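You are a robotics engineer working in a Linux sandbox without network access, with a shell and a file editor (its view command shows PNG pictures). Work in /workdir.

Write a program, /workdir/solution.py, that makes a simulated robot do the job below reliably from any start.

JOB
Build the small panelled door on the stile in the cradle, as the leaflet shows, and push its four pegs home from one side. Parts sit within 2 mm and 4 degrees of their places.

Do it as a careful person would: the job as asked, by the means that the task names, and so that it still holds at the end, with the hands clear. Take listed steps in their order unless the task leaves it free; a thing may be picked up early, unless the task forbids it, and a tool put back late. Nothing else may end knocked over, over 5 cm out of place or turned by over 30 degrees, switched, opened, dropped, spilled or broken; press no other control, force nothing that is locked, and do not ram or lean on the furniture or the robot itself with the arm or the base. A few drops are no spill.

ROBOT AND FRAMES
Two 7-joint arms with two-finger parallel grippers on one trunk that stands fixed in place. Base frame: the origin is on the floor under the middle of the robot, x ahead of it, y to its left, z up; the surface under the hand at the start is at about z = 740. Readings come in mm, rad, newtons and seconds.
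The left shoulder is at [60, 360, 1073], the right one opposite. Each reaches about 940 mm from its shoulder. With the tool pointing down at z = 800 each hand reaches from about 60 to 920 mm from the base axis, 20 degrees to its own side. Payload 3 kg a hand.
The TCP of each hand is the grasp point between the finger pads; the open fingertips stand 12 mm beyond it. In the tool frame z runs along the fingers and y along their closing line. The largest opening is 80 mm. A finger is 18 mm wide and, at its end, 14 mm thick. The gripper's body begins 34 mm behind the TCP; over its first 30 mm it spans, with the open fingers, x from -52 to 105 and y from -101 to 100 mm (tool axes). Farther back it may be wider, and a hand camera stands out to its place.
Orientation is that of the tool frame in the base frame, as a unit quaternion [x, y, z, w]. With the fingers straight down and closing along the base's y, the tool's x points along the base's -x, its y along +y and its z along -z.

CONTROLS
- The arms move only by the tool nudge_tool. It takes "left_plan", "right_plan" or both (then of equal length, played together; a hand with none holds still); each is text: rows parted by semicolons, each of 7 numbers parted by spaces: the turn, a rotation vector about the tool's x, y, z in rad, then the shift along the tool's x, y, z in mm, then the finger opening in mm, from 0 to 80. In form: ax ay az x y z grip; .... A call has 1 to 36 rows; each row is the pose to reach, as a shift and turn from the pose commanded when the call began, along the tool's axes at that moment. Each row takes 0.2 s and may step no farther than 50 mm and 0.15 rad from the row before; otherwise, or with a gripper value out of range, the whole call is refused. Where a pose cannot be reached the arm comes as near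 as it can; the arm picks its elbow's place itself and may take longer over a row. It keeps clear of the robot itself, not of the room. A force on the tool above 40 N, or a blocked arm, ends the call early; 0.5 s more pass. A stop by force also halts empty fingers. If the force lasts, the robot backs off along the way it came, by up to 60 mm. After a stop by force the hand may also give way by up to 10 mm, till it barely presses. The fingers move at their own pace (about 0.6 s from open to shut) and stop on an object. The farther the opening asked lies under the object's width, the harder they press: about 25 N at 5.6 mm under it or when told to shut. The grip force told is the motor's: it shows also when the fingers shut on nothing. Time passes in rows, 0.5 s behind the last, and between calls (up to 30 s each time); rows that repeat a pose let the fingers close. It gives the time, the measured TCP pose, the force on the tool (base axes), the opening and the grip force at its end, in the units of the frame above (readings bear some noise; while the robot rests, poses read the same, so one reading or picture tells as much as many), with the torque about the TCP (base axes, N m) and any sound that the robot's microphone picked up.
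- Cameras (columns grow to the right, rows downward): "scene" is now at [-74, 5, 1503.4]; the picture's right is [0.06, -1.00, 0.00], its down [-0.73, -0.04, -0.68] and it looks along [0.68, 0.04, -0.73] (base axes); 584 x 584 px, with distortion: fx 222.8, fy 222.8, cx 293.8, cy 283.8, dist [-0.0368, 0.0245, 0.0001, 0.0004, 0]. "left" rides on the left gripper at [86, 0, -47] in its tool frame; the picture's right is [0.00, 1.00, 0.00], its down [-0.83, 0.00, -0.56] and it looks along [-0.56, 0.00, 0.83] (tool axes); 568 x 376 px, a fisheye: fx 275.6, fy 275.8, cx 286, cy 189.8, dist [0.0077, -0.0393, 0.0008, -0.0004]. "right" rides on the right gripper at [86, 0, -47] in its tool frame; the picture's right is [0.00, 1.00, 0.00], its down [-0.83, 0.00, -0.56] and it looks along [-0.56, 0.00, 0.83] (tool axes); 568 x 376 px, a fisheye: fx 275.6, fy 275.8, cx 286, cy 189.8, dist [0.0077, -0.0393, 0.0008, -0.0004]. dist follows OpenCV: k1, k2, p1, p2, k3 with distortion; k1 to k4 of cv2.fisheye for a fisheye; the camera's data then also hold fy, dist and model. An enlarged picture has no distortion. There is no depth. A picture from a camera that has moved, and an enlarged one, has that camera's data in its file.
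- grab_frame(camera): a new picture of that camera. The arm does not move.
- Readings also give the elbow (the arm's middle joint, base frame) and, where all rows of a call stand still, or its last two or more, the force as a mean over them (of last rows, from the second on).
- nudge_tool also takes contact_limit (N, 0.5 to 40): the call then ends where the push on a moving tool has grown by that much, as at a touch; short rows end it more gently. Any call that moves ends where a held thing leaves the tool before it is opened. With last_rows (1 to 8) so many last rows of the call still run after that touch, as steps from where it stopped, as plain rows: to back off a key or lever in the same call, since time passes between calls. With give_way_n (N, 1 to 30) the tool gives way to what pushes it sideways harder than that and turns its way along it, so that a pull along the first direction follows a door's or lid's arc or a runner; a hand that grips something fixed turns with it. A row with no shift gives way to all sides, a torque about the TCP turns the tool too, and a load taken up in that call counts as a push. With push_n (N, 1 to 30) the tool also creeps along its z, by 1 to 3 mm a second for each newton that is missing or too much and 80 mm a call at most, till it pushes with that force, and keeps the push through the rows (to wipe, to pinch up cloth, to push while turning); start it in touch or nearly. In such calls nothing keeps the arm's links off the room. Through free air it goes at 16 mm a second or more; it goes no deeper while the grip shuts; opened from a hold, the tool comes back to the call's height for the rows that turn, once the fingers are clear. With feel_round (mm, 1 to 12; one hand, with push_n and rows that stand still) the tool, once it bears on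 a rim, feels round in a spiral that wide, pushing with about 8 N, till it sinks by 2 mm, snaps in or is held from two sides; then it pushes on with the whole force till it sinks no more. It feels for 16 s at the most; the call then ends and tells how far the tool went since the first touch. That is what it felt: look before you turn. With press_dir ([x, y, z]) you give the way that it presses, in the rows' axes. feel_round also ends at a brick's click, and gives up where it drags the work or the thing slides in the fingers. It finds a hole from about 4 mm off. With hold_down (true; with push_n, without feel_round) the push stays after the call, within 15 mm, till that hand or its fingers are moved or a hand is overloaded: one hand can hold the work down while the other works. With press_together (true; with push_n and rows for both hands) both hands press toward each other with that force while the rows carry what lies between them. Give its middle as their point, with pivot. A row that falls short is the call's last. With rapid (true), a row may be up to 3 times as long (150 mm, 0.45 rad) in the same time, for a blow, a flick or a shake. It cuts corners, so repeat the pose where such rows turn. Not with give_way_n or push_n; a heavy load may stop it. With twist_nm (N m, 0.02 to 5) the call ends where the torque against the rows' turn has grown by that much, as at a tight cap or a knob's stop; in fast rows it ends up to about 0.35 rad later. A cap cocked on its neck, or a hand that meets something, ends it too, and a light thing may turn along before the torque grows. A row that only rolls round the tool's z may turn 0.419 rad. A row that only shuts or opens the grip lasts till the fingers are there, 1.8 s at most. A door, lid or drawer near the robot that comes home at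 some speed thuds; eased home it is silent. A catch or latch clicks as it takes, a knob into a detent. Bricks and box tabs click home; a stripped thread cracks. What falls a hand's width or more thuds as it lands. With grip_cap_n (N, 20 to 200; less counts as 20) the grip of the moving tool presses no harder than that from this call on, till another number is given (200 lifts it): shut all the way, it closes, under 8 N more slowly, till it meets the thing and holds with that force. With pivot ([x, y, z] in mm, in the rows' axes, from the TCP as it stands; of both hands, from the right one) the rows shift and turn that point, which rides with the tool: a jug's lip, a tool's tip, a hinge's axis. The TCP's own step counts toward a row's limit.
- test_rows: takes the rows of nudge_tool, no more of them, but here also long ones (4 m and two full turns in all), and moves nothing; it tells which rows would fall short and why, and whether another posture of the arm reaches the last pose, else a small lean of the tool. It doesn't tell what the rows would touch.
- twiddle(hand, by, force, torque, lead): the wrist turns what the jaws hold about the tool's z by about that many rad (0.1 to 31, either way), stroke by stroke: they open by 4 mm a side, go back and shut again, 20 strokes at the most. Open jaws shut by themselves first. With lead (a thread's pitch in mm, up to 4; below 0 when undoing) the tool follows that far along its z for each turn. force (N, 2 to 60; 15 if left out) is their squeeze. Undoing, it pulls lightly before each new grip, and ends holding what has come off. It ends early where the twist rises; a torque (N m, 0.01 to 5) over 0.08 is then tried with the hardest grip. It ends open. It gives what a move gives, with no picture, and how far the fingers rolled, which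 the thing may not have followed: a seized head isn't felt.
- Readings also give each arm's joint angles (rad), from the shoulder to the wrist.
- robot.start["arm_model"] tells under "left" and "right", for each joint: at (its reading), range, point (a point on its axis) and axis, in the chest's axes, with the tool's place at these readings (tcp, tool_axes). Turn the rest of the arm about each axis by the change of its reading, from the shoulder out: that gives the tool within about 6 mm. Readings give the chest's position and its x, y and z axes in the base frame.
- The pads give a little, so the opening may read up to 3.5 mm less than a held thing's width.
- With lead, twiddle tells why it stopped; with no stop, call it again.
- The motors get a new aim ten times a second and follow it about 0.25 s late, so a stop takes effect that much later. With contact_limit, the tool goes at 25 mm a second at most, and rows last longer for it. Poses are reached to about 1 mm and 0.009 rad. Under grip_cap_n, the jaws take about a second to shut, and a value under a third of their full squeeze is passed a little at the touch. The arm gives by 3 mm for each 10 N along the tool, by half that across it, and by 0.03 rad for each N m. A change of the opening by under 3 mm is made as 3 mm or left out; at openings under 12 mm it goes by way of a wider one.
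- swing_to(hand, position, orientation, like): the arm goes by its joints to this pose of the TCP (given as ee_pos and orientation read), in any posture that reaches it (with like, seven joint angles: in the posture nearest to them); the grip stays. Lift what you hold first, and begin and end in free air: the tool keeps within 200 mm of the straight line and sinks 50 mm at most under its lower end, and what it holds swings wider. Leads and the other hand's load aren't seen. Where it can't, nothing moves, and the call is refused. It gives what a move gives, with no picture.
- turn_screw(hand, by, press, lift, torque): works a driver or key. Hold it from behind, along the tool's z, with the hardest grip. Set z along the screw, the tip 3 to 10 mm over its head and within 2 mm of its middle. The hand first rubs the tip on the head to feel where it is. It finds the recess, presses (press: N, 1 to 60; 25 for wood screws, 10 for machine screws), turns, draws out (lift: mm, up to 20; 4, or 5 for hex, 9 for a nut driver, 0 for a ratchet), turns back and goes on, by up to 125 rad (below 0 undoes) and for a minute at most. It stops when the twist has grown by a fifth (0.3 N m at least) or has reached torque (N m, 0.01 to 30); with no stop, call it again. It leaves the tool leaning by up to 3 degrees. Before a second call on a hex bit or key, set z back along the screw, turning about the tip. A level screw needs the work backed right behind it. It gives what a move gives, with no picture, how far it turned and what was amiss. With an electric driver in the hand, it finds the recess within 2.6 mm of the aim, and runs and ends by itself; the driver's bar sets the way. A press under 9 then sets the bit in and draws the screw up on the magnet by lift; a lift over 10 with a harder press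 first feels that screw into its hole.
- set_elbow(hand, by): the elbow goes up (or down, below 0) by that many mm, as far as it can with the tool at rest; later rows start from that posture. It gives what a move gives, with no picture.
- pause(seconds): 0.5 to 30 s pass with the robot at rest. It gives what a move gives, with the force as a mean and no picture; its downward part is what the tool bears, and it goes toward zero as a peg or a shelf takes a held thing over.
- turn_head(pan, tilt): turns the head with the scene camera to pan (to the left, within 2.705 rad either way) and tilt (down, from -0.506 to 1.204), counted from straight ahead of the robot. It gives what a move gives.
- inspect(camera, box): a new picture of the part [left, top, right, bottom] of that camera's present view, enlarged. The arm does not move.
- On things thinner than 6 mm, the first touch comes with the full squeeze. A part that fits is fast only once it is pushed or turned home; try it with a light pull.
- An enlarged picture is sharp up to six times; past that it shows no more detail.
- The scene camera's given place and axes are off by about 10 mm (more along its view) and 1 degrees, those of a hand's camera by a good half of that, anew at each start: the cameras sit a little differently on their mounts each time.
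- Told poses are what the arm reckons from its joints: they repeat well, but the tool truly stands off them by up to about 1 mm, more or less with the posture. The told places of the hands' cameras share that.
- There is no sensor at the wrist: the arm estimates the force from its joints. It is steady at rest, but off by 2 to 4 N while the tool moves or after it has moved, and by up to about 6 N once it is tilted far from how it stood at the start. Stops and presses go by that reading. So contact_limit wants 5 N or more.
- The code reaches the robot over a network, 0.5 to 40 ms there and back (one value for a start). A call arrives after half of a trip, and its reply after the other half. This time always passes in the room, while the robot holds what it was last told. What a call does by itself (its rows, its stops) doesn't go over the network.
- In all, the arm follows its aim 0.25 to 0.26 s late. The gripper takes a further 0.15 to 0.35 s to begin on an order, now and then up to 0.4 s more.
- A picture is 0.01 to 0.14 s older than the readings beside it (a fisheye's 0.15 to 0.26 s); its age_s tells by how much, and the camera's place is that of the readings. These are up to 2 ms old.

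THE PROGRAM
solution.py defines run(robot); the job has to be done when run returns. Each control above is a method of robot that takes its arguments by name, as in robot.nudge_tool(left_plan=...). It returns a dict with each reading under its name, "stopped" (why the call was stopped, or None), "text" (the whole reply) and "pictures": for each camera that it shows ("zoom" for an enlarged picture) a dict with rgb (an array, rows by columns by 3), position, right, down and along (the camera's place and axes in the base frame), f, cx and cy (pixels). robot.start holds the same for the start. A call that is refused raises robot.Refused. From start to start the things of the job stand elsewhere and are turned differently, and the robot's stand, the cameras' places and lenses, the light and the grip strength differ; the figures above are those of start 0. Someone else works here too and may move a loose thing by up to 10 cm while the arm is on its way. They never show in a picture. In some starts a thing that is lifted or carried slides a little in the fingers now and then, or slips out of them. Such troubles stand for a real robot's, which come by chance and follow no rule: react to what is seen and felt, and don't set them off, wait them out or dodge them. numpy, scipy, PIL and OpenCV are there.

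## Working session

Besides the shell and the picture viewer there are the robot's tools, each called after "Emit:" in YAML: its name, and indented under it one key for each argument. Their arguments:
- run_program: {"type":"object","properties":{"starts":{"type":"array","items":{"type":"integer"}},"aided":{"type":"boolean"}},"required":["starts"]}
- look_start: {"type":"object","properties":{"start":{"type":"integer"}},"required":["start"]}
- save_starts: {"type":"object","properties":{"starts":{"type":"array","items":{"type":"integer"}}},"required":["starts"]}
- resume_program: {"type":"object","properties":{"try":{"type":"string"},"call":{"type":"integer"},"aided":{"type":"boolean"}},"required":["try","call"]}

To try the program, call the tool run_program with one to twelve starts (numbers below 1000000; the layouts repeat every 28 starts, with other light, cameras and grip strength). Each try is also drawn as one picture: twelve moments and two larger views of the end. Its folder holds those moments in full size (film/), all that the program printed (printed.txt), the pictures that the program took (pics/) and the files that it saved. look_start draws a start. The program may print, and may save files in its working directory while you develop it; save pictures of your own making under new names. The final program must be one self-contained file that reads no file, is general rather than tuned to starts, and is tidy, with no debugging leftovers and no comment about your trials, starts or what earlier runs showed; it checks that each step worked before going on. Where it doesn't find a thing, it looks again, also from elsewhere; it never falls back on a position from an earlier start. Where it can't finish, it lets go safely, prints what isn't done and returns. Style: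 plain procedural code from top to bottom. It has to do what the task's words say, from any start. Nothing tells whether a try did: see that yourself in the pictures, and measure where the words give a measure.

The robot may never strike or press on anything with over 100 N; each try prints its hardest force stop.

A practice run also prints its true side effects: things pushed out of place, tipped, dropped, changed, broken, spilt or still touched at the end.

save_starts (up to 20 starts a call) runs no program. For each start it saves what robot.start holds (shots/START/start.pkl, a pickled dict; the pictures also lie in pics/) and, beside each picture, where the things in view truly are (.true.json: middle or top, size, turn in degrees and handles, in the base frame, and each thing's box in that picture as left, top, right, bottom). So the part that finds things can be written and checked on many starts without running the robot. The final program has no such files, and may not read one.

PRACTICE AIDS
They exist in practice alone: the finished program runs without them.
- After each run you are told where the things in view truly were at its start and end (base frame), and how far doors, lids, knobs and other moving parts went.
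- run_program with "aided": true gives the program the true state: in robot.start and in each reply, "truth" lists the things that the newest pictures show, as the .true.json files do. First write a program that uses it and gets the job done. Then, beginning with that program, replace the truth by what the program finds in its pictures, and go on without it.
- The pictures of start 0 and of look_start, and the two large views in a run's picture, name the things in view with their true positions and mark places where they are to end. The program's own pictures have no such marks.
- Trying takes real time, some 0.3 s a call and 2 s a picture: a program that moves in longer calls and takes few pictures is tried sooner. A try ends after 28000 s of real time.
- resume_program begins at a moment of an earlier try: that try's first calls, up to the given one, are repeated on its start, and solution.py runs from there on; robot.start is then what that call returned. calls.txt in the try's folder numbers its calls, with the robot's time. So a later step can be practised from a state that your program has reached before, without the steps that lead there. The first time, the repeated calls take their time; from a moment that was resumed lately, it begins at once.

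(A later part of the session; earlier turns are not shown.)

```bash
cd /workdir && cat src/55_finding.py src/65_looking.py
```

```text
# ---------------------------------------------------------------- finding the jig and loose parts

BENCH = 740
FOUND = (.58, .52)  # how well a part must suit the pictures to count as found, in a first and a second search
SEEN = .38          # and to count as seen where it was expected
ON_THE_JIG = {'stile': ('stile', shift(z=56)), 'top stile': ('stile', shift(-118, 10, 32) @ UPSIDE_DOWN),
              'near panel': ('panel', shift(30, -290, 71.5)), 'far panel': ('panel', shift(105, -290, 71.5)),
              **{'peg %d' % (k + 1): ('peg', shift(-70.5, -235 - 40 * k, 52) @ spin(Y, -3)) for k in range(4)}}


def tints(view, points, screens):
    """How green and how warm the view shows each point, and whether it shows it past the robot and the screens."""
    C, picture = camera_of(view), view['pictures'][0]
    uv, on = pixels(picture, carry(inv(C), points))
    on[on] = in_sight(points[on], C[:3, 3], view['robot'], {name: pose_of(name) for name in screens})
    r, g, b = picture['tone'][tuple(np.int32(uv * on[:, None] + .5).T[::-1])].T
    return on * (g - r) / (g + r), on * (r - b) / (r + b), on


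def find_board(views):
    """The rough pose of the green board, or None."""
    xs, ys = np.arange(300, 1300, 4.), np.arange(-1000, 1000, 4.)
    points = grid(xs, ys, [BENCH + 12])
    green, _, shown = np.swapaxes([tints(view, points, ()) for view in views], 0, 1)
    green = np.float32(np.clip(green, -.04, .04).sum(0) / np.maximum(shown.sum(0), 1)).reshape(len(xs), len(ys))
    around = grid(np.arange(-320, 321, 4.), np.arange(-500, 501, 4.), [0])
    best, board = .015, None
    for R in turn(Z, np.radians(np.arange(-20, 21))):
        outside = (abs(around @ R)[:, :2] - (170, 430)).max(1).reshape(161, 251)
        rim = np.float32(-np.sign(outside) * (abs(outside) < 24))
        scores = cv2.matchTemplate(green, rim * 2 / abs(rim).sum(), cv2.TM_CCORR)
        if scores.max() > best:
            i, j = np.unravel_index(scores.argmax(), scores.shape)
            best, board = scores.max(), frame(R, (xs[i] + 320, ys[j] + 500, BENCH))
    return board


def place_view(view, mm, degrees):
    """Sets the view's slack so that it suits the things, from far off."""
    C = camera_of(view)
    about = C @ shift(z=min(500, (C[2, 3] - BENCH - 20) / max(-C[2, 2], .3)))
    step = best_twist(gather([view], standing(), 2.5 * mm, [about]), spread_of(mm, degrees))
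    view['slack'] = untwist(twist(view['slack']) @ inv(C) @ about @ inv(twist(step)) @ inv(about) @ C)


def calibrate(views):
    """Finds how the cameras sit on their mounts and where the jig stands; tells whether all views agree."""
    for mm in (14, 5, 9, 3):
        for view in views:
            view['slack'] = np.zeros(6)
            place_view(view, mm, 1)
            place_view(view, mm / 3, .7)
            adjust([view], width=1.5, slack=(30, 3))
        scores = np.array([support([view], 'jig').mean() for view in views])
        good = [view for view, score in zip(views, scores) if score > .72 * scores.max()]
        for width in (1.5, 1.5, 1):
            adjust(good, [list(things)], width=width, spread=((15, 15, .5), (.03, .03, 2)), slack=(.5, .13), lenses=(6, .6))
        if mm < 10 and min(support([view], 'jig').mean() for view in views) > .5:
            return True
    return False


def learn_board_colour(views):
    """Notes for each camera how warm a colour must be to count as wood."""
    points = carry(pose_of('jig'), grid(range(-160, 161, 20), range(-420, 421, 20), [12.5]))
    for hand in HANDS:
        _, warm, shown = np.swapaxes([tints(view, points, standing()) for view in views if view['hand'] == hand], 0, 1)
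        arms[hand]['wood'] = np.median(warm[shown > 0]) + .055


def wooden(views, shape, poses):
    """From 0 to 1 for each pose: how surely the pictures show wood where the shape's body would be."""
    middle, half = shape['boxes'][0]
    points = carry(poses, middle + half * grid(*[(-.7, 0, .7)] * 3)).reshape(-1, 3)
    _, warm, shown = np.swapaxes([tints(view, points, standing()) for view in views], 0, 1)
    wood = warm > [[arms[view['hand']]['wood']] for view in views]
    wood, shown = (marks.reshape(len(views), len(poses), -1).mean((0, 2)) for marks in (wood, shown))
    return np.minimum(1, 1.25 * wood / (shown + .08))


def edge_map(picture):
    """Edge strength by direction, in 12 steps of the half circle, spread over a few pixels."""
    if 'edges' not in picture:
        gx, gy = (cv2.Sobel(picture['tone'], -1, *order) / 4 for order in ((1, 0), (0, 1)))
        a, b = (cv2.GaussianBlur(m.sum(2), (0, 0), .8) for m in (gx * gx - gy * gy, 2 * gx * gy))
        slope, angle = np.hypot(a, b) ** .5, np.arctan2(b, a) / 2
        rows, columns = np.float32(np.indices(slope.shape))
        beside = [cv2.remap(slope, columns + k * np.cos(angle), rows + k * np.sin(angle), cv2.INTER_LINEAR) for k in (-1, 1)]
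        ridge = (slope >= np.maximum(*beside)) * slope ** 2 / (slope ** 2 + (1.5 * picture['grain']) ** 2)
        layers = [ridge * np.clip(1.7 - 1.2 * abs((angle * 12 / np.pi - k + 6) % 12 - 6), 0, 1) for k in range(12)]
        picture['edges'] = np.uint8([np.minimum(255, 960 * cv2.GaussianBlur(np.float32(m), (0, 0), 1.5)) for m in layers])
    return picture['edges']


def edge_votes(view, points, ways):
    """How strong an edge the view's first picture has at each point along its way, and whether it shows the point."""
    picture, to_camera = view['pictures'][0], np.float32(inv(camera_of(view)))
    Q = np.float32(points) @ to_camera[:3, :3].T + to_camera[:3, 3]
    D = np.float32(ways) @ to_camera[:3, :3].T
    uv, on = pixels(picture, Q)
    uv = np.int32(uv + .5) * on[..., None]
    angle = np.arctan2(Q[..., 2] * D[..., 0] - Q[..., 0] * D[..., 2], Q[..., 1] * D[..., 2] - Q[..., 2] * D[..., 1])
    return edge_map(picture)[np.int32(np.rint(angle * 12 / np.pi)) % 12, uv[..., 1], uv[..., 0]] * on / np.float32(255), on


def straight_edges(views, centre, radius, shortest):
    """Pairs of points: straight edges above the bench that several views agree on, best first."""
    heights = BENCH + grid(*[np.r_[0:100:2., 100:180:3.]] * 2)
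    rise, low = np.ptp(heights, axis=1), heights.max(1) < BENCH + 100
    found = []
    for view in views:
        C, picture = camera_of(view), view['pictures'][0]
        grey = np.uint8(cv2.normalize(picture['tone'][..., 0], None, 0, 255, cv2.NORM_MINMAX))
        lines = cv2.createLineSegmentDetector(cv2.LSD_REFINE_STD, .8, .6, 1.2).detect(grey)[0]
        for line in () if lines is None else lines.reshape(-1, 2, 2):
            rays = np.c_[(line - picture['centre']) / picture['f'], [1, 1]] @ C[:3, :3].T
            ends = C[:3, 3] + rays * ((heights - C[2, 3]) / np.minimum(rays[:, 2], -.01))[..., None]
            length = norm(ends[:, 1] - ends[:, 0], axis=1)
            ends = ends[(length > shortest) & (length < 10 * shortest) & (low | (length < 1.6 * rise))
                        & (norm(ends.mean(1)[:, :2] - centre[:2], axis=1) < radius)]
            if len(ends):
                ways = ends[:, 1:] - ends[:, :1]
                points = ends[:, :1] + ways * np.linspace(0, 1, 9)[:, None]
                votes = np.mean([edge_votes(other, points, ways)[0].mean(1) for other in views if other is not view], 0)
                a, b = ends[votes.argmax()]
                found.append((votes.max() * min(norm(b - a), 80) ** .5 * min(a[2] + b[2] - 2 * BENCH, 28), np.array([a, b])))
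    return [ends for _, ends in sorted(found, key=lambda f: -f[0])]


def likeness(views, shape, poses, count):
    """A quick measure of how well the shape at each pose suits the pictures."""
    some = np.random.default_rng(0).permutation(len(shape['points']))[:count]
    points, ways = carry(poses, shape['points'][some]), shape['ways'][some] @ flip(poses[:, :3, :3])
    total, number = 0, 0
    for view in views:
        eye = rotate(flip(poses[:, :3, :3]), camera_of(view)[:3, 3] - poses[:, :3, 3])
        shown = FACING[id(shape)][:, some][(eye @ AROUND.T).argmax(1)]
        total = total + (edge_votes(view, points, ways)[0] * shown).sum(1)
        number = number + shown.sum(1)
    return total / np.maximum(number, 1) - (carry(poses, shape['corners'])[..., 2].min(1) < BENCH - 4)


AROUND = unit(np.random.default_rng(0).normal(size=(160, 3)))
FACING = {id(shape): np.array([facing(shape, 400 * way) for way in AROUND]) for kind, shape in SHAPES.items() if kind != 'jig'}


def poses_along(ends, shape):
    """Poses of a shape that lay one of the long edges of its main block on the given edge."""
    half, way = shape['boxes'][0, 1], unit(ends[1] - ends[0])
    side = unit(np.cross((.01, .02, 1), way))
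    axes = np.roll(np.eye(3), half.argmax() + 1, axis=1)
    play = max(0, half.max() - norm(ends[1] - ends[0]) / 2) + 3
    rolls = frame(np.c_[side, np.cross(way, side), way], ends.mean(0)) @ spin(Z, np.arange(0, 360, 12))
    corners = frame(p=grid([(axes @ half)[0]], (axes @ half)[1] * np.array([-1, 1]), np.arange(-play, play + 1, 3.5)))
    return (rolls[:, None] @ corners @ frame(axes)).reshape(-1, 4, 4)


def depth_inside(points, boxes):
    return -box_gap(np.concatenate([points, 0 * points[..., :1]], -1), boxes)


def clashes(shape, poses, boxes):
    """Whether more than a corner of the shape would lie inside the boxes."""
    return (depth_inside(carry(poses, .8 * shape['skin'][::3])[..., None, :], boxes) > 1).mean(-1) > .13


def same_place(A, B, mm):
    return min(norm(carry(A @ S, 20 * np.eye(3)) - carry(B, 20 * np.eye(3)), axis=1).max() for S in HALF_TURNS) < mm


def guess_poses(views, shape, centre, radius):
    """Rough poses at which a part of this shape may lie, best first."""
    boxes, tried, found = obstacles(), [], []
    for ends in straight_edges(views, centre, radius, .4 * shape['boxes'][0, 1].max()):
        known = depth_inside(ends[:, None], boxes).min() > -2.5
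        if known or len(tried) > 60 or any(norm(np.cross(ends - a, unit(b - a)), axis=1).max() < 1.5 for a, b in tried):
            continue
        tried.append(ends)
        poses = poses_along(ends, shape)
        poses = poses[np.argsort(-likeness(views, shape, poses, 90))[:30]]
        scores = likeness(views, shape, poses, 500) * wooden(views, shape, poses) - clashes(shape, poses, boxes)
        found.append((scores.max(), poses[scores.argmax()]))
    return [T for score, T in sorted(found, key=lambda f: -f[0]) if score > .15]


def pick_out(views, name, kind, guesses, needed):
    """Fits a part from the first few guesses that are free of known things and keeps the best; tells how well it suits."""
    shape, boxes, tried, found = SHAPES[kind], obstacles(), [], [(0, None)]
    for T in guesses:
        if len(tried) > (5 if max(f[0] for f in found) > needed else 20):
            break
        if not clashes(shape, T, boxes) and not any(same_place(T, t, 5) for t in tried):
            tried.append(T)
            step = climb(lambda tries, _: likeness(views, shape, T @ twist(tries), 300), spread_of(2.5, 4), 6, 120)
            things[name] = dict(kind=kind, pose=T @ twist(step))
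            search(views, [name], 3, 4)
            search(views, [name], 1.5, 2)
            adjust(views, [[name]], [], slack=None)
            votes, thing = support(views, name), things.pop(name)
            likely = wooden(views, shape, thing['pose'][None])[0] * (not clashes(shape, thing['pose'], boxes))
            found.append((likely * votes.sum() / (len(votes) + 100), thing))
    score, thing = max(found, key=lambda f: f[0])
    if score > needed:
        things[name] = thing
    return score


def rail_evidence(views, name):
    """Votes for a middle rail, for an end rail, and for an end rail with its groove the other way."""
    thing, votes = things[name], []
    for kind, S in (('middle rail', np.eye(4)), ('end rail', np.eye(4)), ('end rail', spin(Z, 180))):
        key = 'grip' if thing.get('hand') else 'pose'
        things[name] = {**thing, 'kind': kind, key: thing[key] @ S}
        votes.append((support(views, name) - .45).sum())
    things[name] = thing
    return np.array(votes)


# ---------------------------------------------------------------- looking

def look(robot, hand, *subjects):
    """A wide picture from where the hand stands, or one round the first set of points, and one round each further set."""
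    note(robot.pause(seconds=.5))
    shots = []
    for points in subjects:
        low, high = np.array([98, 0]), np.array([474, 376])
        if points is not None:
            Q = carry(inv(arms[hand]['pose'] @ CAMERA @ arms[hand]['lens']), points)
            uv = np.clip((286, 190) + 276 * unit(Q[:, :2]) * np.arctan2(norm(Q[:, :2], axis=1), Q[:, 2])[:, None], low, high)
            half = np.clip(np.ptp(uv, axis=0).max() / 2 + 8, 48, 150)
            middle = np.clip((uv.min(0) + uv.max(0)) / 2, low + half, high - half)
            low, high = middle - half, middle + half
        shots.append(robot.inspect(camera=hand, box=[int(v) for v in (*low, *high)])['pictures']['zoom'])
    return make_view(hand, shots)


def corners_of(name):
    return carry(pose_of(name), shape_of(name)['corners'])


def patch(centre, radius):
    return centre + grid((-radius, radius), (-radius, radius), [0])


def survey(robot, hand, centre, radius, sides):
    """Views of a round area from several sides, each an azimuth and an elevation."""
    views = []
    rest(robot, OTHER[hand])
    for azimuth, elevation in sides:
        posture = viewpoint(hand, patch(centre, radius / 2), azimuth, elevation, 190 + radius)
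        if posture is not None:
            travel(robot, hand, posture)
            views.append(look(robot, hand, patch(centre, radius), *(patch(p, radius * .4) for p in patch(centre, radius * .4))))
    return views


def find_jig(robot):
    """Finds the jig with the parts that stand on it, and calibrates the cameras. Returns the left hand's views."""
    for hand in HANDS:
        rest(robot, hand)
    for pan in (0, 20, -20):
        views = []
        for hand in HANDS:
            if pan:
                glide(robot, hand, forward(hand, resting_posture(hand))[0] @ spin(Z, pan) @ spin(Y, 15))
            views.append(look(robot, hand, None))
        board = find_board(views)
        if board is not None:
            things['jig'] = dict(kind='jig', pose=board)
            things.update({name: dict(kind=kind, pose=board @ T) for name, (kind, T) in ON_THE_JIG.items()})
            views = survey(robot, 'right', carry(board, (-20, -230, 40)), 150, ((0, 35), (-55, 55), (70, 55), (0, 80)))
            left = survey(robot, 'left', carry(board, (-10, 330, 20)), 210, ((0, 68), (60, 55), (-45, 50), (-95, 60)))
            if calibrate(views + left):
                learn_board_colour(views + left)
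                return left
    raise Setback('the jig was not found')


def weigh_rails(views, names):
    """Adds what the views tell of holes and grooves, then makes one rail the middle one and turns the grooves right."""
    rails = [name for name in things if 'rail' in name]
    for name in names:
        things[name]['votes'] = things[name].get('votes', 0) + rail_evidence(views, name)
    middle = max(rails, key=lambda name: things[name]['votes'][0] - things[name]['votes'][1:].max())
    for name in rails:
        thing = things[name]
        if not thing.get('joint'):
            thing['kind'] = 'middle rail' if name == middle else 'end rail'
            if thing['kind'] == 'end rail' and thing['votes'][2] > thing['votes'][1]:
                set_pose(name, pose_of(name) @ spin(Z, 180))
                thing['votes'] = thing['votes'][[0, 2, 1]]


def find_parts(robot, kinds, centre, views=()):
    """Looks for loose parts, given as name -> kind: near the centre first, then over the whole bench."""
    areas = [centre] + list(carry(pose_of('jig'), grid((-60, -260), (330, 0, -330), [20])))
    for needed, area in itertools.product(FOUND, sorted(areas, key=lambda p: norm(p - centre))):
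        if not views:
            views = survey(robot, 'left' if area[1] > 0 else 'right', area, 210, ((0, 68), (60, 55), (-60, 55), (0, 45)))
            adjust(views)
        guesses = {}
        for name, kind in kinds.items():
            if name not in things:
                guesses[kind] = guesses.get(kind) or guess_poses(views, SHAPES[kind], area, 330)
                if pick_out(views, name, kind, guesses[kind], needed) > needed and 'rail' in name:
                    things[name]['votes'] = rail_evidence(views, name)
        if all(name in things for name in kinds):
            adjust(views, [[name] for name in kinds])
            return weigh_rails(views, [])
        views = ()
    raise Setback('not found: ' + ', '.join(name for name in kinds if name not in things))


def view_suits(view):
    votes = np.concatenate([support([view], name) for name in standing()])
    return votes.sum() / (len(votes) + 150)


def settle(views):
    """Places each view by the things it shows, follows the jig, which stands loose, and measures how the door's parts lean."""
    jig, door = pose_of('jig'), ['stile'] + list(fitted().values())
    set_pose('stile', jig @ ON_THE_JIG['stile'][1])
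    for joint in [joint for joint in JOINTS if joint in fitted()]:
        set_pose(fitted()[joint], frame(p=-way_into(joint) * things[fitted()[joint]]['proud']) @ seat_of(joint))
    for view in views:
        found = []
        for mm in (0, 2.5, 7):
            if max(found, default=[0])[0] < (.62 if mm < 5 else .42):
                view['slack'] = np.zeros(6)
                if mm:
                    place_view(view, mm, .25)
                adjust([view], width=1.2, slack=(1.2 + mm / 2, .22))
                found.append((view_suits(view) - mm / 80, list(view['slack'])))
        view['slack'] = np.array(max(found)[1])
    riders = [name for name in standing() if abs(carry(inv(jig), pose_of(name)[:3, 3])[:2] / (170, 430)).max() < 1]
    adjust(views, [riders], spread=((.6, .6, .1), (.005, .005, .06)))
    adjust(views, [[name] for name in door], width=.7, spread=(.3, .3))
    for view in views:
        mount = CAMERA @ arms[view['hand']]['lens']
        arms[view['hand']]['error'] = mount @ twist(view['slack']) @ inv(mount)


def slides(name):
    """Poses to which a held part may have slid between the pads, as changes in its own frame."""
    pads = inv(things[name]['grip']) @ shift(z=3)
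    reach = min(1, shape_of(name)['radius'] / 60)
    steps = grid(np.arange(-15, 16, 1.5) * reach, [0], np.arange(-9, 22, 1.5) * reach, np.arange(-30, 31, 1.5))
    return pads @ frame(turn(Y, np.radians(steps[:, 3])), steps[:, :3]) @ inv(pads)


def skids(name, stroke):
    """Poses to which a part that lies may have been pushed by a stroke, as changes in its own frame."""
    steps, T = grid(np.linspace(0, 1, int(norm(stroke) / 2)), np.arange(-20, 21, 2), np.arange(-24, 25, 2)), pose_of(name)
    middles = T[:3, 3] + steps[:, :1] * stroke + steps[:, 1:2] * unit(np.cross(Z, stroke))
    return inv(T) @ frame(turn(Z, np.radians(steps[:, 2])) @ T[:3, :3], middles)


def refit(views, name, changes=None, mm=2, degrees=2):
    """Measures a part anew where it is thought to be, or after the likeliest of the changes; tells how well it then suits."""
    settle(views)
    shape, starts, found = shape_of(name), [pose_of(name)], []
    if changes is not None:
        others = pose_of(name) @ changes
        others = others[np.argsort(-likeness(views, shape, others, 100))[:200]]
        for T in others[np.argsort(-likeness(views, shape, others, 600))[:40]]:
            if len(starts) < 4 and min(largest_gap(name, T, start) for start in starts) > 3:
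                starts.append(T)
    for T in starts:
        set_pose(name, T)
        search(views, [name], mm, degrees)
        for width in (1, .6):
            adjust(views, [[name]], [], width, (mm * .7, degrees * .7), slack=None)
        found.append((suits(views, name) - (.05 if found else 0), pose_of(name)))
    score, T = max(found, key=lambda f: f[0])
    set_pose(name, T if score > SEEN else starts[0])
    return score


def largest_gap(name, A, B):
    """How far the farthest corner of a part moves from one pose to the other."""
    return norm(carry(A, shape_of(name)['corners']) - carry(B, shape_of(name)['corners']), axis=1).max()


def as_told(hand, T):
    """The pose that the arm must be told for its tool to stand at T."""
    return T @ inv(arms[hand]['error'])
```

```bash
cd /workdir && cat src/60_planning.py
```

```text
# ---------------------------------------------------------------- choosing grips and postures

PLAY = 10           # the jaws open this much wider than the part
STAND_OFF = 70      # the hand looks at a part from this far before it takes it
HAND_OVER = 4       # what passing a part to the other hand costs against other choices


def face_grips(shape, axis, middle, half, spots, price=0):
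    """Tool poses on a part, with widths and costs, that close along an axis on a block with the pads at the spots."""
    axes = np.roll(np.eye(3), 1 - axis, axis=1)
    turns = (frame(axes) @ spin(Y, np.arange(0, 360, 15))[:, None] @ np.array(HALF_TURNS[::2])).reshape(-1, 4, 4)
    tools = (frame(p=spots)[:, None] @ turns @ shift(z=-3)).reshape(-1, 4, 4)
    pads = carry(tools, grid(np.linspace(-8, 8, 5), [0], np.linspace(-5, 11, 5)))
    on_face = (abs(pads - middle) <= half).all(2).mean(1)
    palm = box_gap(put_balls(tools, PALM), (frame(p=-shape['boxes'][:, 0]), shape['boxes'][:, 1]))
    cost = price + 1.5 * (1 - on_face) + (norm(tools[:, :3, 3], axis=1) / 70) ** 2 + np.maximum(0, 8 - palm) / 12
    good = (on_face >= .55) & (palm > 3)
    return dict(tool=tools[good], width=np.full(good.sum(), 2. * half[axis]), cost=cost[good])


def grips_of(kind):
    shape = SHAPES[kind]
    middle, half = shape['boxes'][0]
    if kind == 'peg':
        slanted = [spin(X, roll) @ shift(-14.5) @ spin(Y, 90 + tilt) @ spin(Z, 180) @ shift(z=-3)
                   for roll, tilt in grid((0, -11, 11, -22, 22), (30, 35, 60))]
        upright = [shift(-12, 0, 8.3) @ DOWN @ S for S in HALF_TURNS[::2]]
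        tools = np.array(slanted + upright)
        sets = [dict(tool=tools, width=np.full(len(tools), 13.), cost=1 + abs(tools[:, 2, 1]) + 2 * (tools[:, 2, 2] < -.99))]
    elif kind == 'panel':
        sets = [face_grips(shape, 0, middle, (7, 28.5, 38), grid([0], (-22, -8, 0, 8, 22), (-34, -29, 29, 34)))]
    elif kind == 'stile':
        along = (-70, -25, 0, 25, 70)
        sets = [face_grips(shape, 0, middle, half, grid([0], along, (-8, 8))),
                face_grips(shape, 2, middle, half, grid((-4, 4), along, [0]))]
    else:
        along = (-40, -20, 0, 20, 40)
        sets = [face_grips(shape, 1, middle, half, grid((-6, -2, 2, 6), [0], along)),
                face_grips(shape, 0, middle, half, grid([0], (-10, 0, 10), along))]
        for z in (-68, 68):
            sets += [face_grips(shape, 0, (0, 0, z), (3.9, 13, 14), [(0, 0, z)], 1),
                     face_grips(shape, 1, (0, 0, z), (12, 13, 14), grid((-3, 3), [0], [z]), 2)]
    return {key: np.concatenate([grips[key] for grips in sets]) for key in sets[0]}


GRIPS = {kind: grips_of(kind) for kind in SYMMETRIES}


def swept_hand(width):
    """Balls that cover a hand as it comes up to a part of this width, shuts, opens and leaves."""
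    spheres = hand_balls(width + PLAY)
    fingers = spheres[len(PALM):]
    return np.r_[spheres, hand_balls(width)[len(PALM):], fingers - [0, 0, 15, 0], fingers - [0, 0, 30, 0], spheres - [0, 0, 45, 0]]


def crowding(hand, tools, widths, boxes, stroke, margin=2.2):
    """A cost for each tool pose and its straight stroke: infinite out of reach or where the hand would touch something."""
    cost = np.zeros(len(tools))
    shifts = frame(p=np.linspace(0, 1, 2 + int(norm(stroke) / 45))[:, None] * stroke)
    for T in shifts[[0, -1]]:
        local = rotate(flip(tools[:, :3, :3]), arms[hand]['points'][0] - carry(T, tools[:, :3, 3])) + [0, 0, 207]
        cost[(np.hypot(norm(local[:, :2], axis=1) - 88, local[:, 2]) > 716) | (local[:, 2] > 520)] = np.inf
    for width in set(widths):
        for k, T in enumerate(shifts):
            live = np.flatnonzero(np.isfinite(cost) & (widths == width))
            if len(live):
                spheres = put_balls(T @ tools[live], hand_balls(width) if k else swept_hand(width))
                gaps = np.array([box_gap(part, boxes) for part in np.split(spheres, [len(PALM)], 1)])
                cost[live] = np.maximum(cost[live], np.where(gaps < margin, np.inf, np.maximum(0, 8 - gaps) / 6).sum(0))
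    return cost


def boxes_near(point, skip):
    to_box, half = obstacles(skip)
    near = norm(np.maximum(abs(carry(to_box, [point])[:, 0]) - half, 0), axis=1) < 330
    return to_box[near], half[near]


def reaches_into(name, other, lifts=(0,)):
    """How deep a part reaches into the bulk of another, at most, when it is lifted by these heights."""
    skin = carry(pose_of(name), shape_of(name)['skin'])
    return depth_inside(np.concatenate([skin + z * Z for z in lifts]), obstacles(set(things) - {other}))


def wedge_of(name):
    """If the part is one of two rails that stick together: the one with its tenon in the other's groove, and that other."""
    rails = [rail for rail in loose() if 'rail' in rail and not things[rail].get('lost')]
    return next((pair for pair in itertools.permutations(rails, 2) if name in pair and reaches_into(*pair) > 4.5), ())


def lever_of(wedge):
    """The direction in which the first of two wedged rails stands out from the second."""
    A, B = (pose_of(name) for name in wedge)
    return A[:3, 2] * np.sign(A[:3, 2] @ (A - B)[:3, 3])


def ways_in(name, goals):
    """The goals, each with every turn of the part that leaves it looking the same."""
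    return [dict(goal, pose=goal['pose'] @ S, turn=S) for goal in goals for S in SYMMETRIES[things[name]['kind']]]


def placing_costs(name, hand, grips, goals, margin=2.2):
    """For each goal and grip, how hard it is to put the part there, before the arm's posture is known."""
    return np.array([goal['cost'] + crowding(hand, goal['pose'] @ grips['tool'], grips['width'],
                                             boxes_near(goal['pose'][:3, 3], [name]), -goal['way'] * (goal['depth'] + 35), margin)
                     for goal in goals]).reshape(len(goals), len(grips['width']))


def held_costs(name, goals, margin):
    """The same for the grip in which a part is held now."""
    grip = dict(tool=inv(things[name]['grip'])[None], width=np.array([things[name]['width']]))
    return placing_costs(name, things[name]['hand'], grip, goals, margin)[:, 0]


def plan_placing(name, hand, tool, goals, costs):
    """The cheapest goal for a part held at tool: cost, goal and the posture in which to arrive before it."""
    best, other = (np.inf, None, None), arm_balls(OTHER[hand], resting_posture(OTHER[hand]))
    for k in np.argsort(costs):
        if costs[k] + .1 < best[0]:
            goal, T = goals[k], goals[k]['pose'] @ tool
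            poses = [frame(p=-goal['way'] * back) @ T for back in np.linspace(goal['depth'] + 35, 0, 2 + goal['depth'] // 60)]
            cost, posture = best_posture(hand, poses + [T @ shift(z=-45)], obstacles([name]), other)
            best = min(best, (costs[k] + cost, goal, posture), key=lambda b: b[0])
    return best


def cheapest_grip(name, hand, costs, goals, plan_taking, ceiling=np.inf):
    """Weighs grips by what plan_taking(index) asks for them and by what is still to do with the part afterwards."""
    grips = GRIPS[things[name]['kind']]
    for tool in things[name].get('failed', ()):
        costs = costs + 2 * (abs(grips['tool'] - tool) / [.4, .4, .4, 12] < 1).all((1, 2))
    if wedge_of(name):
        outer = grips['tool'][:, 2, 3] * np.sign(pose_of(name)[:3, 2] @ lever_of(wedge_of(name)))
        costs = costs + (68 - outer) / 7 + 8 * abs(grips['tool'][:, 0, 1])
    live = np.flatnonzero(np.isfinite(costs))
    placing = placing_costs(name, hand, {key: rows[live] for key, rows in grips.items()}, goals)
    passing = np.inf if things[name]['kind'] == 'peg' else HAND_OVER
    passing = passing + np.maximum(0, 1 - norm(grips['tool'][live, :3, 3], axis=1) / 40)
    least = costs[live] + np.minimum(placing.min(0, initial=np.inf), passing)
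    best, found = (ceiling, None), 0
    for k in np.argsort(least):
        if least[k] + .3 < best[0] and found < 25:
            onward = min(plan_placing(name, hand, grips['tool'][live[k]], goals, placing[:, k])[0], passing[k])
            if costs[live[k]] + onward < best[0]:
                cost, plan = plan_taking(live[k])
                found += np.isfinite(cost)
                if costs[live[k]] + onward + cost < best[0]:
                    best = costs[live[k]] + onward + cost, dict(plan, hand=hand, width=grips['width'][live[k]],
                                                                tool=grips['tool'][live[k]])
    return best


def way_out(name):
    """How a part leaves its place: pegs along their axis, all else upwards."""
    T = pose_of(name)
    return -35 * T[:3, 0] if things[name]['kind'] == 'peg' and T[2, 3] > BENCH + 35 else 60 * Z


def plan_pick(name, goals, without=()):
    """The cost and plan of the best way to pick a part up. At the edge of its reach the hand takes it askew, and it settles in the jaws."""
    grips, T, stroke = GRIPS[things[name]['kind']], pose_of(name), way_out(name)
    boxes, best = boxes_near(T[:3, 3], [name, *without]), (np.inf, None)
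    for size in (0, 6, 9, 12, 15, 18) if things[name]['kind'] != 'peg' else [0]:
        for hand, skew in itertools.product(HANDS, {size, -size}):
            tools = T @ grips['tool'] @ shift(z=3) @ spin(X, skew) @ shift(z=-3)
            costs = grips['cost'] + size / 6 + crowding(hand, tools, grips['width'] + size / 3, boxes, stroke)
            other = arm_balls(OTHER[hand], resting_posture(OTHER[hand]))

            def plan_taking(k):
                poses = [tools[k] @ shift(z=-STAND_OFF), tools[k], frame(p=stroke) @ tools[k]]
                cost, posture = best_posture(hand, poses, obstacles(), other)
                return cost, dict(posture=posture, skew=skew)
            best = min(best, cheapest_grip(name, hand, costs, goals, plan_taking, best[0]), key=lambda b: b[0])
        if best[0] < size / 6 + 3 + HAND_OVER:
            break
    return best


def plan_hand_over(name, goals):
    """The best grip for the other hand, and postures in which the two hands meet over the bench."""
    thing, grips = things[name], GRIPS[things[name]['kind']]
    giver, taker, held = thing['hand'], OTHER[thing['hand']], inv(thing['grip'])
    rotations = Rotation.random(3000, random_state=0).as_matrix()
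    boxes, giver_hand = obstacles(held_by(giver)), put_balls(held, swept_hand(thing['width']))
    for other in set(held_by(giver)) - {name}:
        skin = carry(held @ things[other]['grip'], shape_of(other)['skin'])
        giver_hand = np.r_[giver_hand, np.c_[skin, np.full(len(skin), -8)]]
    middle = carry(pose_of('jig'), (-190, 0, 190)) * [1, .3, 1]

    def plan_taking(k):
        tool, best = grips['tool'][k], (np.inf, None)
        gap = ball_gap(put_balls(tool, swept_hand(grips['width'][k])), giver_hand)
        if gap < 10:
            return best
        natural = sum(rotations @ T[:3, 2] @ (.5, -.7 * SIDE[hand], -.5) for hand, T in ((giver, held), (taker, tool)))
        for T in frame(rotations[np.argsort(-natural)[:12]], middle):
            if box_gap(put_balls(T, np.r_[giver_hand, put_balls(tool, swept_hand(40))]), boxes) > 30:
                cost, offer = best_posture(giver, [T @ held, T @ held @ shift(z=-STAND_OFF)], boxes)
                if cost < best[0]:
                    more, posture = best_posture(taker, [T @ tool @ shift(z=-STAND_OFF), T @ tool], boxes, arm_balls(giver, offer))
                    best = min(best, (cost + more, dict(offer=offer, posture=posture, skew=0)), key=lambda b: b[0])
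        return best[0] + max(0, 25 - gap) / 15, best[1]
    apart_enough = norm(grips['tool'][:, :3, 3] - held[:3, 3], axis=1) > 30
    return cheapest_grip(name, taker, np.where(apart_enough, grips['cost'], np.inf), goals, plan_taking)[1]


def plan_touch(name, base, rolls, stroke):
    """The hand, posture and tool pose in which shut fingertips come along the z of base to its origin, for a stroke from there."""
    way, boxes, best = base[:3, 2], boxes_near(base[:3, 3], [name]), (np.inf, None)
    changes = grid(rolls, (0, 15, -15, 30, -30, 45, -45))
    tools = base @ spin(Z, changes[:, 0]) @ spin(Y, changes[:, 1]) @ frame(p=np.sign(changes[:, 1:]) * 8 * X - 12 * Z)
    for hand in HANDS:
        crowded = [crowding(hand, tools, np.full(len(tools), -PLAY / 2), boxes, leg) for leg in (-way * 40, stroke)]
        costs = abs(changes[:, 1]) / 20 + np.maximum(*crowded)
        for k in np.argsort(costs)[:40]:
            if costs[k] < best[0]:
                poses = [frame(p=leg) @ tools[k] for leg in (-way * 45, way * 8, stroke + way * 8)]
                cost, posture = best_posture(hand, poses, obstacles(), arm_balls(OTHER[hand], resting_posture(OTHER[hand])))
                best = min(best, (costs[k] + cost, dict(hand=hand, posture=posture, tool=tools[k], way=way, stroke=stroke)), key=lambda b: b[0])
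    return best[1]


def plan_shove(name, goals):
    """The shortest level push from behind that takes a lying part to where it can be gripped, or None."""
    T, half, boxes = pose_of(name), shape_of(name)['boxes'][0, 1], obstacles([name])
    skin, up = carry(T, shape_of(name)['skin']), abs(T[2, :3]).argmax()
    for distance, axis, sign in itertools.product(range(25, 170, 20), {0, 1, 2} - {up}, (-1, 1)):
        way = unit(sign * T[:3, axis] * [1, 1, 0])
        spot = T[:3, 3] - sign * T[:3, axis] * (half[axis] + 19) + (half[up] - 5.5) * Z
        free = depth_inside(np.concatenate([skin + way * mm for mm in range(5, distance + 15, 5)]), boxes) < 4
        plan = free and plan_touch(name, frame(np.c_[np.cross(Z, way), way, -Z], spot), (0, 180), way * (distance + 12))
        set_pose(name, frame(p=way * distance) @ T)
        helps = plan and plan_pick(name, ways_in(name, goals))[1]
        set_pose(name, T)
        if helps:
            return plan


def viewpoint(hand, points, azimuth, elevation, distance, later=()):
    """A posture from which the hand's camera sees the points, as nearly as can be from the given side.

    later are poses that the other hand will take: it must keep off them all, and see past the first."""
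    target, boxes, best = np.mean(points, 0), obstacles(held_by(hand)), (np.inf, None)
    other = [arm_balls(OTHER[hand], q) for q in [None] + [q for T in later for q in nearest_posture(OTHER[hand], T)]]
    hiding, screens = np.concatenate(other[:2]), {name: pose_of(name) for name in standing() if later}
    keep_off = np.concatenate([arm_balls(OTHER[hand], load=True)] + other[1:])
    changes = grid(np.arange(-60, 61, 15), (0, -12, 12, 24), (0, -30, 30), (8, -6, 20))
    costs = abs(changes - [0, 0, 0, 8]) @ (1 / 40, 1 / 30, 1 / 100, 1 / 50)
    aiming = frame(np.array([[0, 0, 1], [1, 0, 0], [0, 1, 0.]]))
    for cost, (aside, up, roll, dip) in zip(np.sort(costs), changes[np.argsort(costs)]):
        C = frame(p=target) @ spin(Z, azimuth + aside) @ spin(Y, elevation + up) @ aiming @ shift(z=-distance)
        if cost + .1 < best[0]:
            T = C @ spin(X, -dip) @ spin(Z, roll) @ inv(CAMERA)
            spheres = put_balls(T, hand_balls(80))
            if box_gap(spheres, boxes) > 25 and ball_gap(spheres, keep_off) > 25:
                cost += 4 * (1 - in_sight(points, C[:3, 3], hiding, screens).mean())
                strained, posture = best_posture(hand, [T], boxes, keep_off)
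                best = min(best, (cost + strained, posture), key=lambda b: b[0])
    return best[1]
```

```bash
cd /workdir && cat src/70_handling.py
```

```text
# ---------------------------------------------------------------- handling a part

def check_hold(name):
    """Raises a setback if the jaws have lost the part."""
    hand = things[name]['hand']
    for held in held_by(hand):
        things[held]['width'] = arms[hand]['gap']
        if arms[hand]['gap'] < 2.5:
            let_go(held, lost=True)
    if not held_by(hand):
        raise Setback('the %s slipped out of the jaws' % name)


def release(robot, hand):
    """Opens the jaws a little and backs out."""
    for name in held_by(hand):
        let_go(name)
    set_jaws(robot, hand, max(arms[hand]['gap'] + PLAY + 1, 13))
    glide(robot, hand, arms[hand]['aim'] @ shift(z=-45), 8)


def lift_askew(robot, hand, normal, stroke):
    """Draws a part that is pinched askew out of its slot: leaning against the pinch, so that it does not wedge."""
    aim = arms[hand]['aim']
    lean = frame(p=3 * np.sign(normal @ aim[:3, 2]) * normal) @ aim
    glide(robot, hand, lean)
    glide(robot, hand, frame(p=stroke) @ lean, 15)
    glide(robot, hand, frame(p=stroke * 1.1) @ lean, grip_cap_n=200)


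def check_neighbours(view, name):
    """Raises a setback if the view shows that another loose part has left its place."""
    for other in set(loose()) & set(standing()) - {name}:
        votes = support([view], other)
        if len(votes) > 150 and votes.mean() < .3:
            things[other]['lost'] = refit([view], other, None, 4, 4) < SEEN
            raise Setback('the %s has moved' % other)


def close_in(robot, name, plan):
    """Looks at the part from close by and shuts the jaws on it, where it lies or in the other hand."""
    hand, thing, giver = plan['hand'], things[name], things[name].get('hand')
    set_jaws(robot, hand, plan['width'] + PLAY + abs(plan['skew']) / 3)
    travel(robot, hand, plan['posture'])
    expected = pose_of(name)
    view = look(robot, hand, None, corners_of(name))
    if giver:
        check_hold(name)
    if refit([view], name, slides(name) if giver else None, 2.5 if giver else 2) < SEEN:
        if thing.get('rides') or not giver:
            thing.update(hand=None, rides=False, lost=True)
        raise Setback('the %s is not where it was' % name)
    if max(apart(expected, pose_of(name))) > 6:
        raise Setback('the %s has moved' % name)
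    if not giver:
        check_neighbours(view, name)
    target = as_told(hand, pose_of(name) @ plan['tool'] @ shift(z=3) @ spin(X, plan['skew']) @ shift(z=-3))
    glide(robot, hand, target @ shift(z=-45), grip_cap_n=20 if plan['skew'] else 200)
    if not glide(robot, hand, target, 4, contact_limit=10):
        glide(robot, hand, target @ shift(z=-STAND_OFF))
        thing['failed'] = thing.get('failed', []) + [plan['tool']]
        raise Setback('the hand met something on its way to the %s' % name)
    set_jaws(robot, hand, 0)
    if not -4.5 < arms[hand]['gap'] - plan['width'] < 2 + abs(plan['skew']) / 3:
        release(robot, hand)
        thing['failed'] = thing.get('failed', []) + [plan['tool']]
        raise Setback('the jaws did not close on the %s' % name)
    thing.update(pose=pose_of(name), hand=hand, grip=inv(plan['tool']), rides=False, failed=[])


def lift(robot, name, plan):
    """Takes a part from where it lies. What is wedged in it rides along."""
    hand, stroke, riders = plan['hand'], way_out(name), set(wedge_of(name)) - {name}
    rest(robot, OTHER[hand])
    close_in(robot, name, plan)
    tool = things[name]['pose'] @ plan['tool']
    for rider in riders:
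        things[rider].update(grip=inv(tool) @ pose_of(rider), hand=hand, rides=True)
    if plan['skew']:
        lift_askew(robot, hand, tool[:3, 1], stroke)
    else:
        glide(robot, hand, frame(p=stroke) @ arms[hand]['aim'], 5)
    check_hold(name)
    if riders:
        raise Setback('the %s sticks to another rail' % name)


def lever_apart(robot, name, wedge):
    """With each of two wedged rails in a hand: folds them together till a shoulder levers the tenon out."""
    hand, host = things[name]['hand'], wedge[wedge[0] == name]
    arm, lever = arms[hand], lever_of(wedge)
    own, other = (pose_of(rail)[:3, 2] * np.sign(pose_of(rail)[:3, 2] @ lever) for rail in (name, host))
    hinge = frame(p=pose_of(wedge[0])[:3, 3] - 77 * lever)
    folded = hinge @ spin(unit(np.cross(own, other)), max(0, np.degrees(np.arccos(own @ other)) - 32)) @ inv(hinge) @ arm['aim']
    glide(robot, hand, folded, 2)
    way = unit((arms[OTHER[hand]]['pose'] - folded)[:3, 3])
    for _ in range(4):
        peak = 0
        for distance in range(3, 80, 3):
            glide(robot, hand, frame(p=way * distance) @ folded, 1.5)
            peak = max(peak, norm(arm['force']))
            if peak > 36 or norm(arm['force']) < peak - 6:
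                break
        glide(robot, hand, folded, 3)
        if push(robot, hand, -way, 35, 12):
            return
    release(robot, hand)
    things[name].update(grip=inv(tool_of(OTHER[hand])) @ pose_of(name), hand=OTHER[hand], rides=True)
    raise Setback('the rails would not come apart')


def hand_over(robot, name, goals):
    """The free hand takes a part from the other one, or takes it off the rail that it sticks to."""
    giver, taker, wedge = things[name]['hand'], OTHER[things[name]['hand']], wedge_of(name)
    plan = not held_by(taker) and plan_hand_over(name, goals)
    if not plan:
        things[carried()]['awkward'] = True
        raise Setback('there is no way to pass on the %s' % name)
    rest(robot, taker)
    travel(robot, giver, plan['offer'])
    close_in(robot, name, plan)
    if held_by(giver):
        lever_apart(robot, name, wedge or (name, *held_by(giver)))
    else:
        release(robot, giver)
    rest(robot, giver)
    check_hold(name)


def study_grip(robot, name):
    """Measures how the part sits in the hand; a rail also shows its groove and hole well from here."""
    view = look(robot, things[name]['hand'], None, corners_of(name))
    check_hold(name)
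    if refit([view], name, slides(name)) > SEEN and 'rail' in name:
        weigh_rails([view], [name])


def pick_up(robot, names, goals):
    """Picks up the part that is easiest to bring to one of the goals; tells whether there was one."""
    plans = {name: plan_pick(name, ways_in(name, goals)) for name in names}
    name = min(plans, key=lambda name: plans[name][0], default=None)
    if name and plans[name][1]:
        lift(robot, name, plans[name][1])
    return bool(carried())


def bring(robot, name, goals):
    """Passes a held part on until a hand can carry it before one of the goals. Returns that goal."""
    thing, kind = things[name], things[name]['kind']
    goals = ways_in(name, goals)
    for _ in range(4):
        study_grip(robot, name)
        if thing['kind'] != kind:
            raise Setback('the %s is of the other kind' % name)
        hand = thing['hand']
        _, goal, posture = plan_placing(name, hand, inv(thing['grip']), goals, held_costs(name, goals, .8))
        if goal:
            rest(robot, OTHER[hand])
            travel(robot, hand, posture)
            thing['grip'] = thing['grip'] @ inv(goal['turn'])
            return dict(goal, pose=goal['pose'] @ inv(goal['turn']))
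        hand_over(robot, name, goals)
    thing['awkward'] = True
    raise Setback('there is no way to bring the %s to its place' % name)


def put_fingertips(robot, name, plan):
    """Brings shut fingertips to just before their spot at a part. Returns the pose to be told for that spot."""
    hand, before = plan['hand'], pose_of(name)
    rest(robot, OTHER[hand])
    set_jaws(robot, hand, 0)
    travel(robot, hand, plan['posture'])
    view = look(robot, hand, None, corners_of(name))
    if things[name].get('joint'):
        settle([view])
    elif refit([view], name, None, 1, 1) < SEEN:
        things[name]['lost'] = True
        raise Setback('the %s is not where it was' % name)
    touch = as_told(hand, frame(p=(pose_of(name) - before)[:3, 3] * [1, 1, 0]) @ plan['tool'])
    glide(robot, hand, frame(p=-plan['way'] * 6) @ touch, 8, contact_limit=15)
    return touch


def shove(robot, name, plan):
    """Pushes a lying part along with the side of the shut fingertips."""
    hand, stroke, before = plan['hand'], plan['stroke'], pose_of(name)
    glide(robot, hand, put_fingertips(robot, name, plan), 1.5, contact_limit=8)
    push(robot, hand, unit(stroke), norm(stroke), 8)
    glide(robot, hand, frame(p=45 * Z - 5 * unit(stroke)) @ arms[hand]['aim'], 8)
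    view = look(robot, hand, None, corners_of(name) + stroke)
    things[name]['lost'] = refit([view], name, skids(name, stroke)) < SEEN
    if largest_gap(name, before, pose_of(name)) < 4:
        raise Setback('the %s was not seen to slide' % name)


def free_spots(name):
    """Places on the bench before the board, clear of the other parts, the nearest first."""
    spots = carry(pose_of('jig'), grid([-265], np.arange(-360, 361, 90), [0]))
    room = -depth_inside(spots[:, None], obstacles([name, 'jig']))
    return spots[np.argsort(norm(spots - pose_of(name)[:3, 3], axis=1) + 10 * np.maximum(0, 170 - room))][:3]


def put_aside(robot, name):
    """Lays a part flat on the bench."""
    lying = [spin(Z, yaw) @ spin(Y, side) for yaw, side in grid(np.arange(0, 180, 30), (-90, 90))]
    goals = [dict(pose=frame(p=spot + shape_of(name)['boxes'][0, 1, 0] * Z) @ T, way=-Z, depth=20, cost=k / 2)
             for k, spot in enumerate(free_spots(name)) for T in lying]
    if things[name].get('rides'):
        hand_over(robot, name, ways_in(name, goals))
    if not carried() and not pick_up(robot, [name], goals):
        raise Setback('there is no grip on the %s' % name)
    goal, hand = bring(robot, name, goals), things[name]['hand']
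    view = look(robot, hand, None, corners_of(name))
    check_hold(name)
    refit([view], name, slides(name))
    glide(robot, hand, as_told(hand, shift(z=5) @ goal['pose'] @ inv(things[name]['grip'])), 8, contact_limit=15)
    push(robot, hand, -Z, 8, 8)
    release(robot, hand)
    things[name]['lost'] = refit([look(robot, hand, None, corners_of(name))], name, None, 3, 3) < SEEN


def set_down(robot, hand):
    """Lowers what a hand holds onto the bench however it hangs in the jaws, and lets go."""
    names = held_by(hand)
    T = frame(p=free_spots(names[0])[0]) @ DOWN
    corners = np.concatenate([carry(things[name]['grip'], shape_of(name)['corners']) for name in names] + [[12 * Z]])
    rest(robot, OTHER[hand])
    cost, posture = best_posture(hand, [shift(z=corners[:, 2].max() + 40) @ T], obstacles(names))
    if np.isfinite(cost):
        travel(robot, hand, posture)
    push(robot, hand, -Z, carry(tool_of(hand), corners)[:, 2].min() - BENCH + 10, 10)
    for name in names:
        let_go(name, lost=True)
    release(robot, hand)
```

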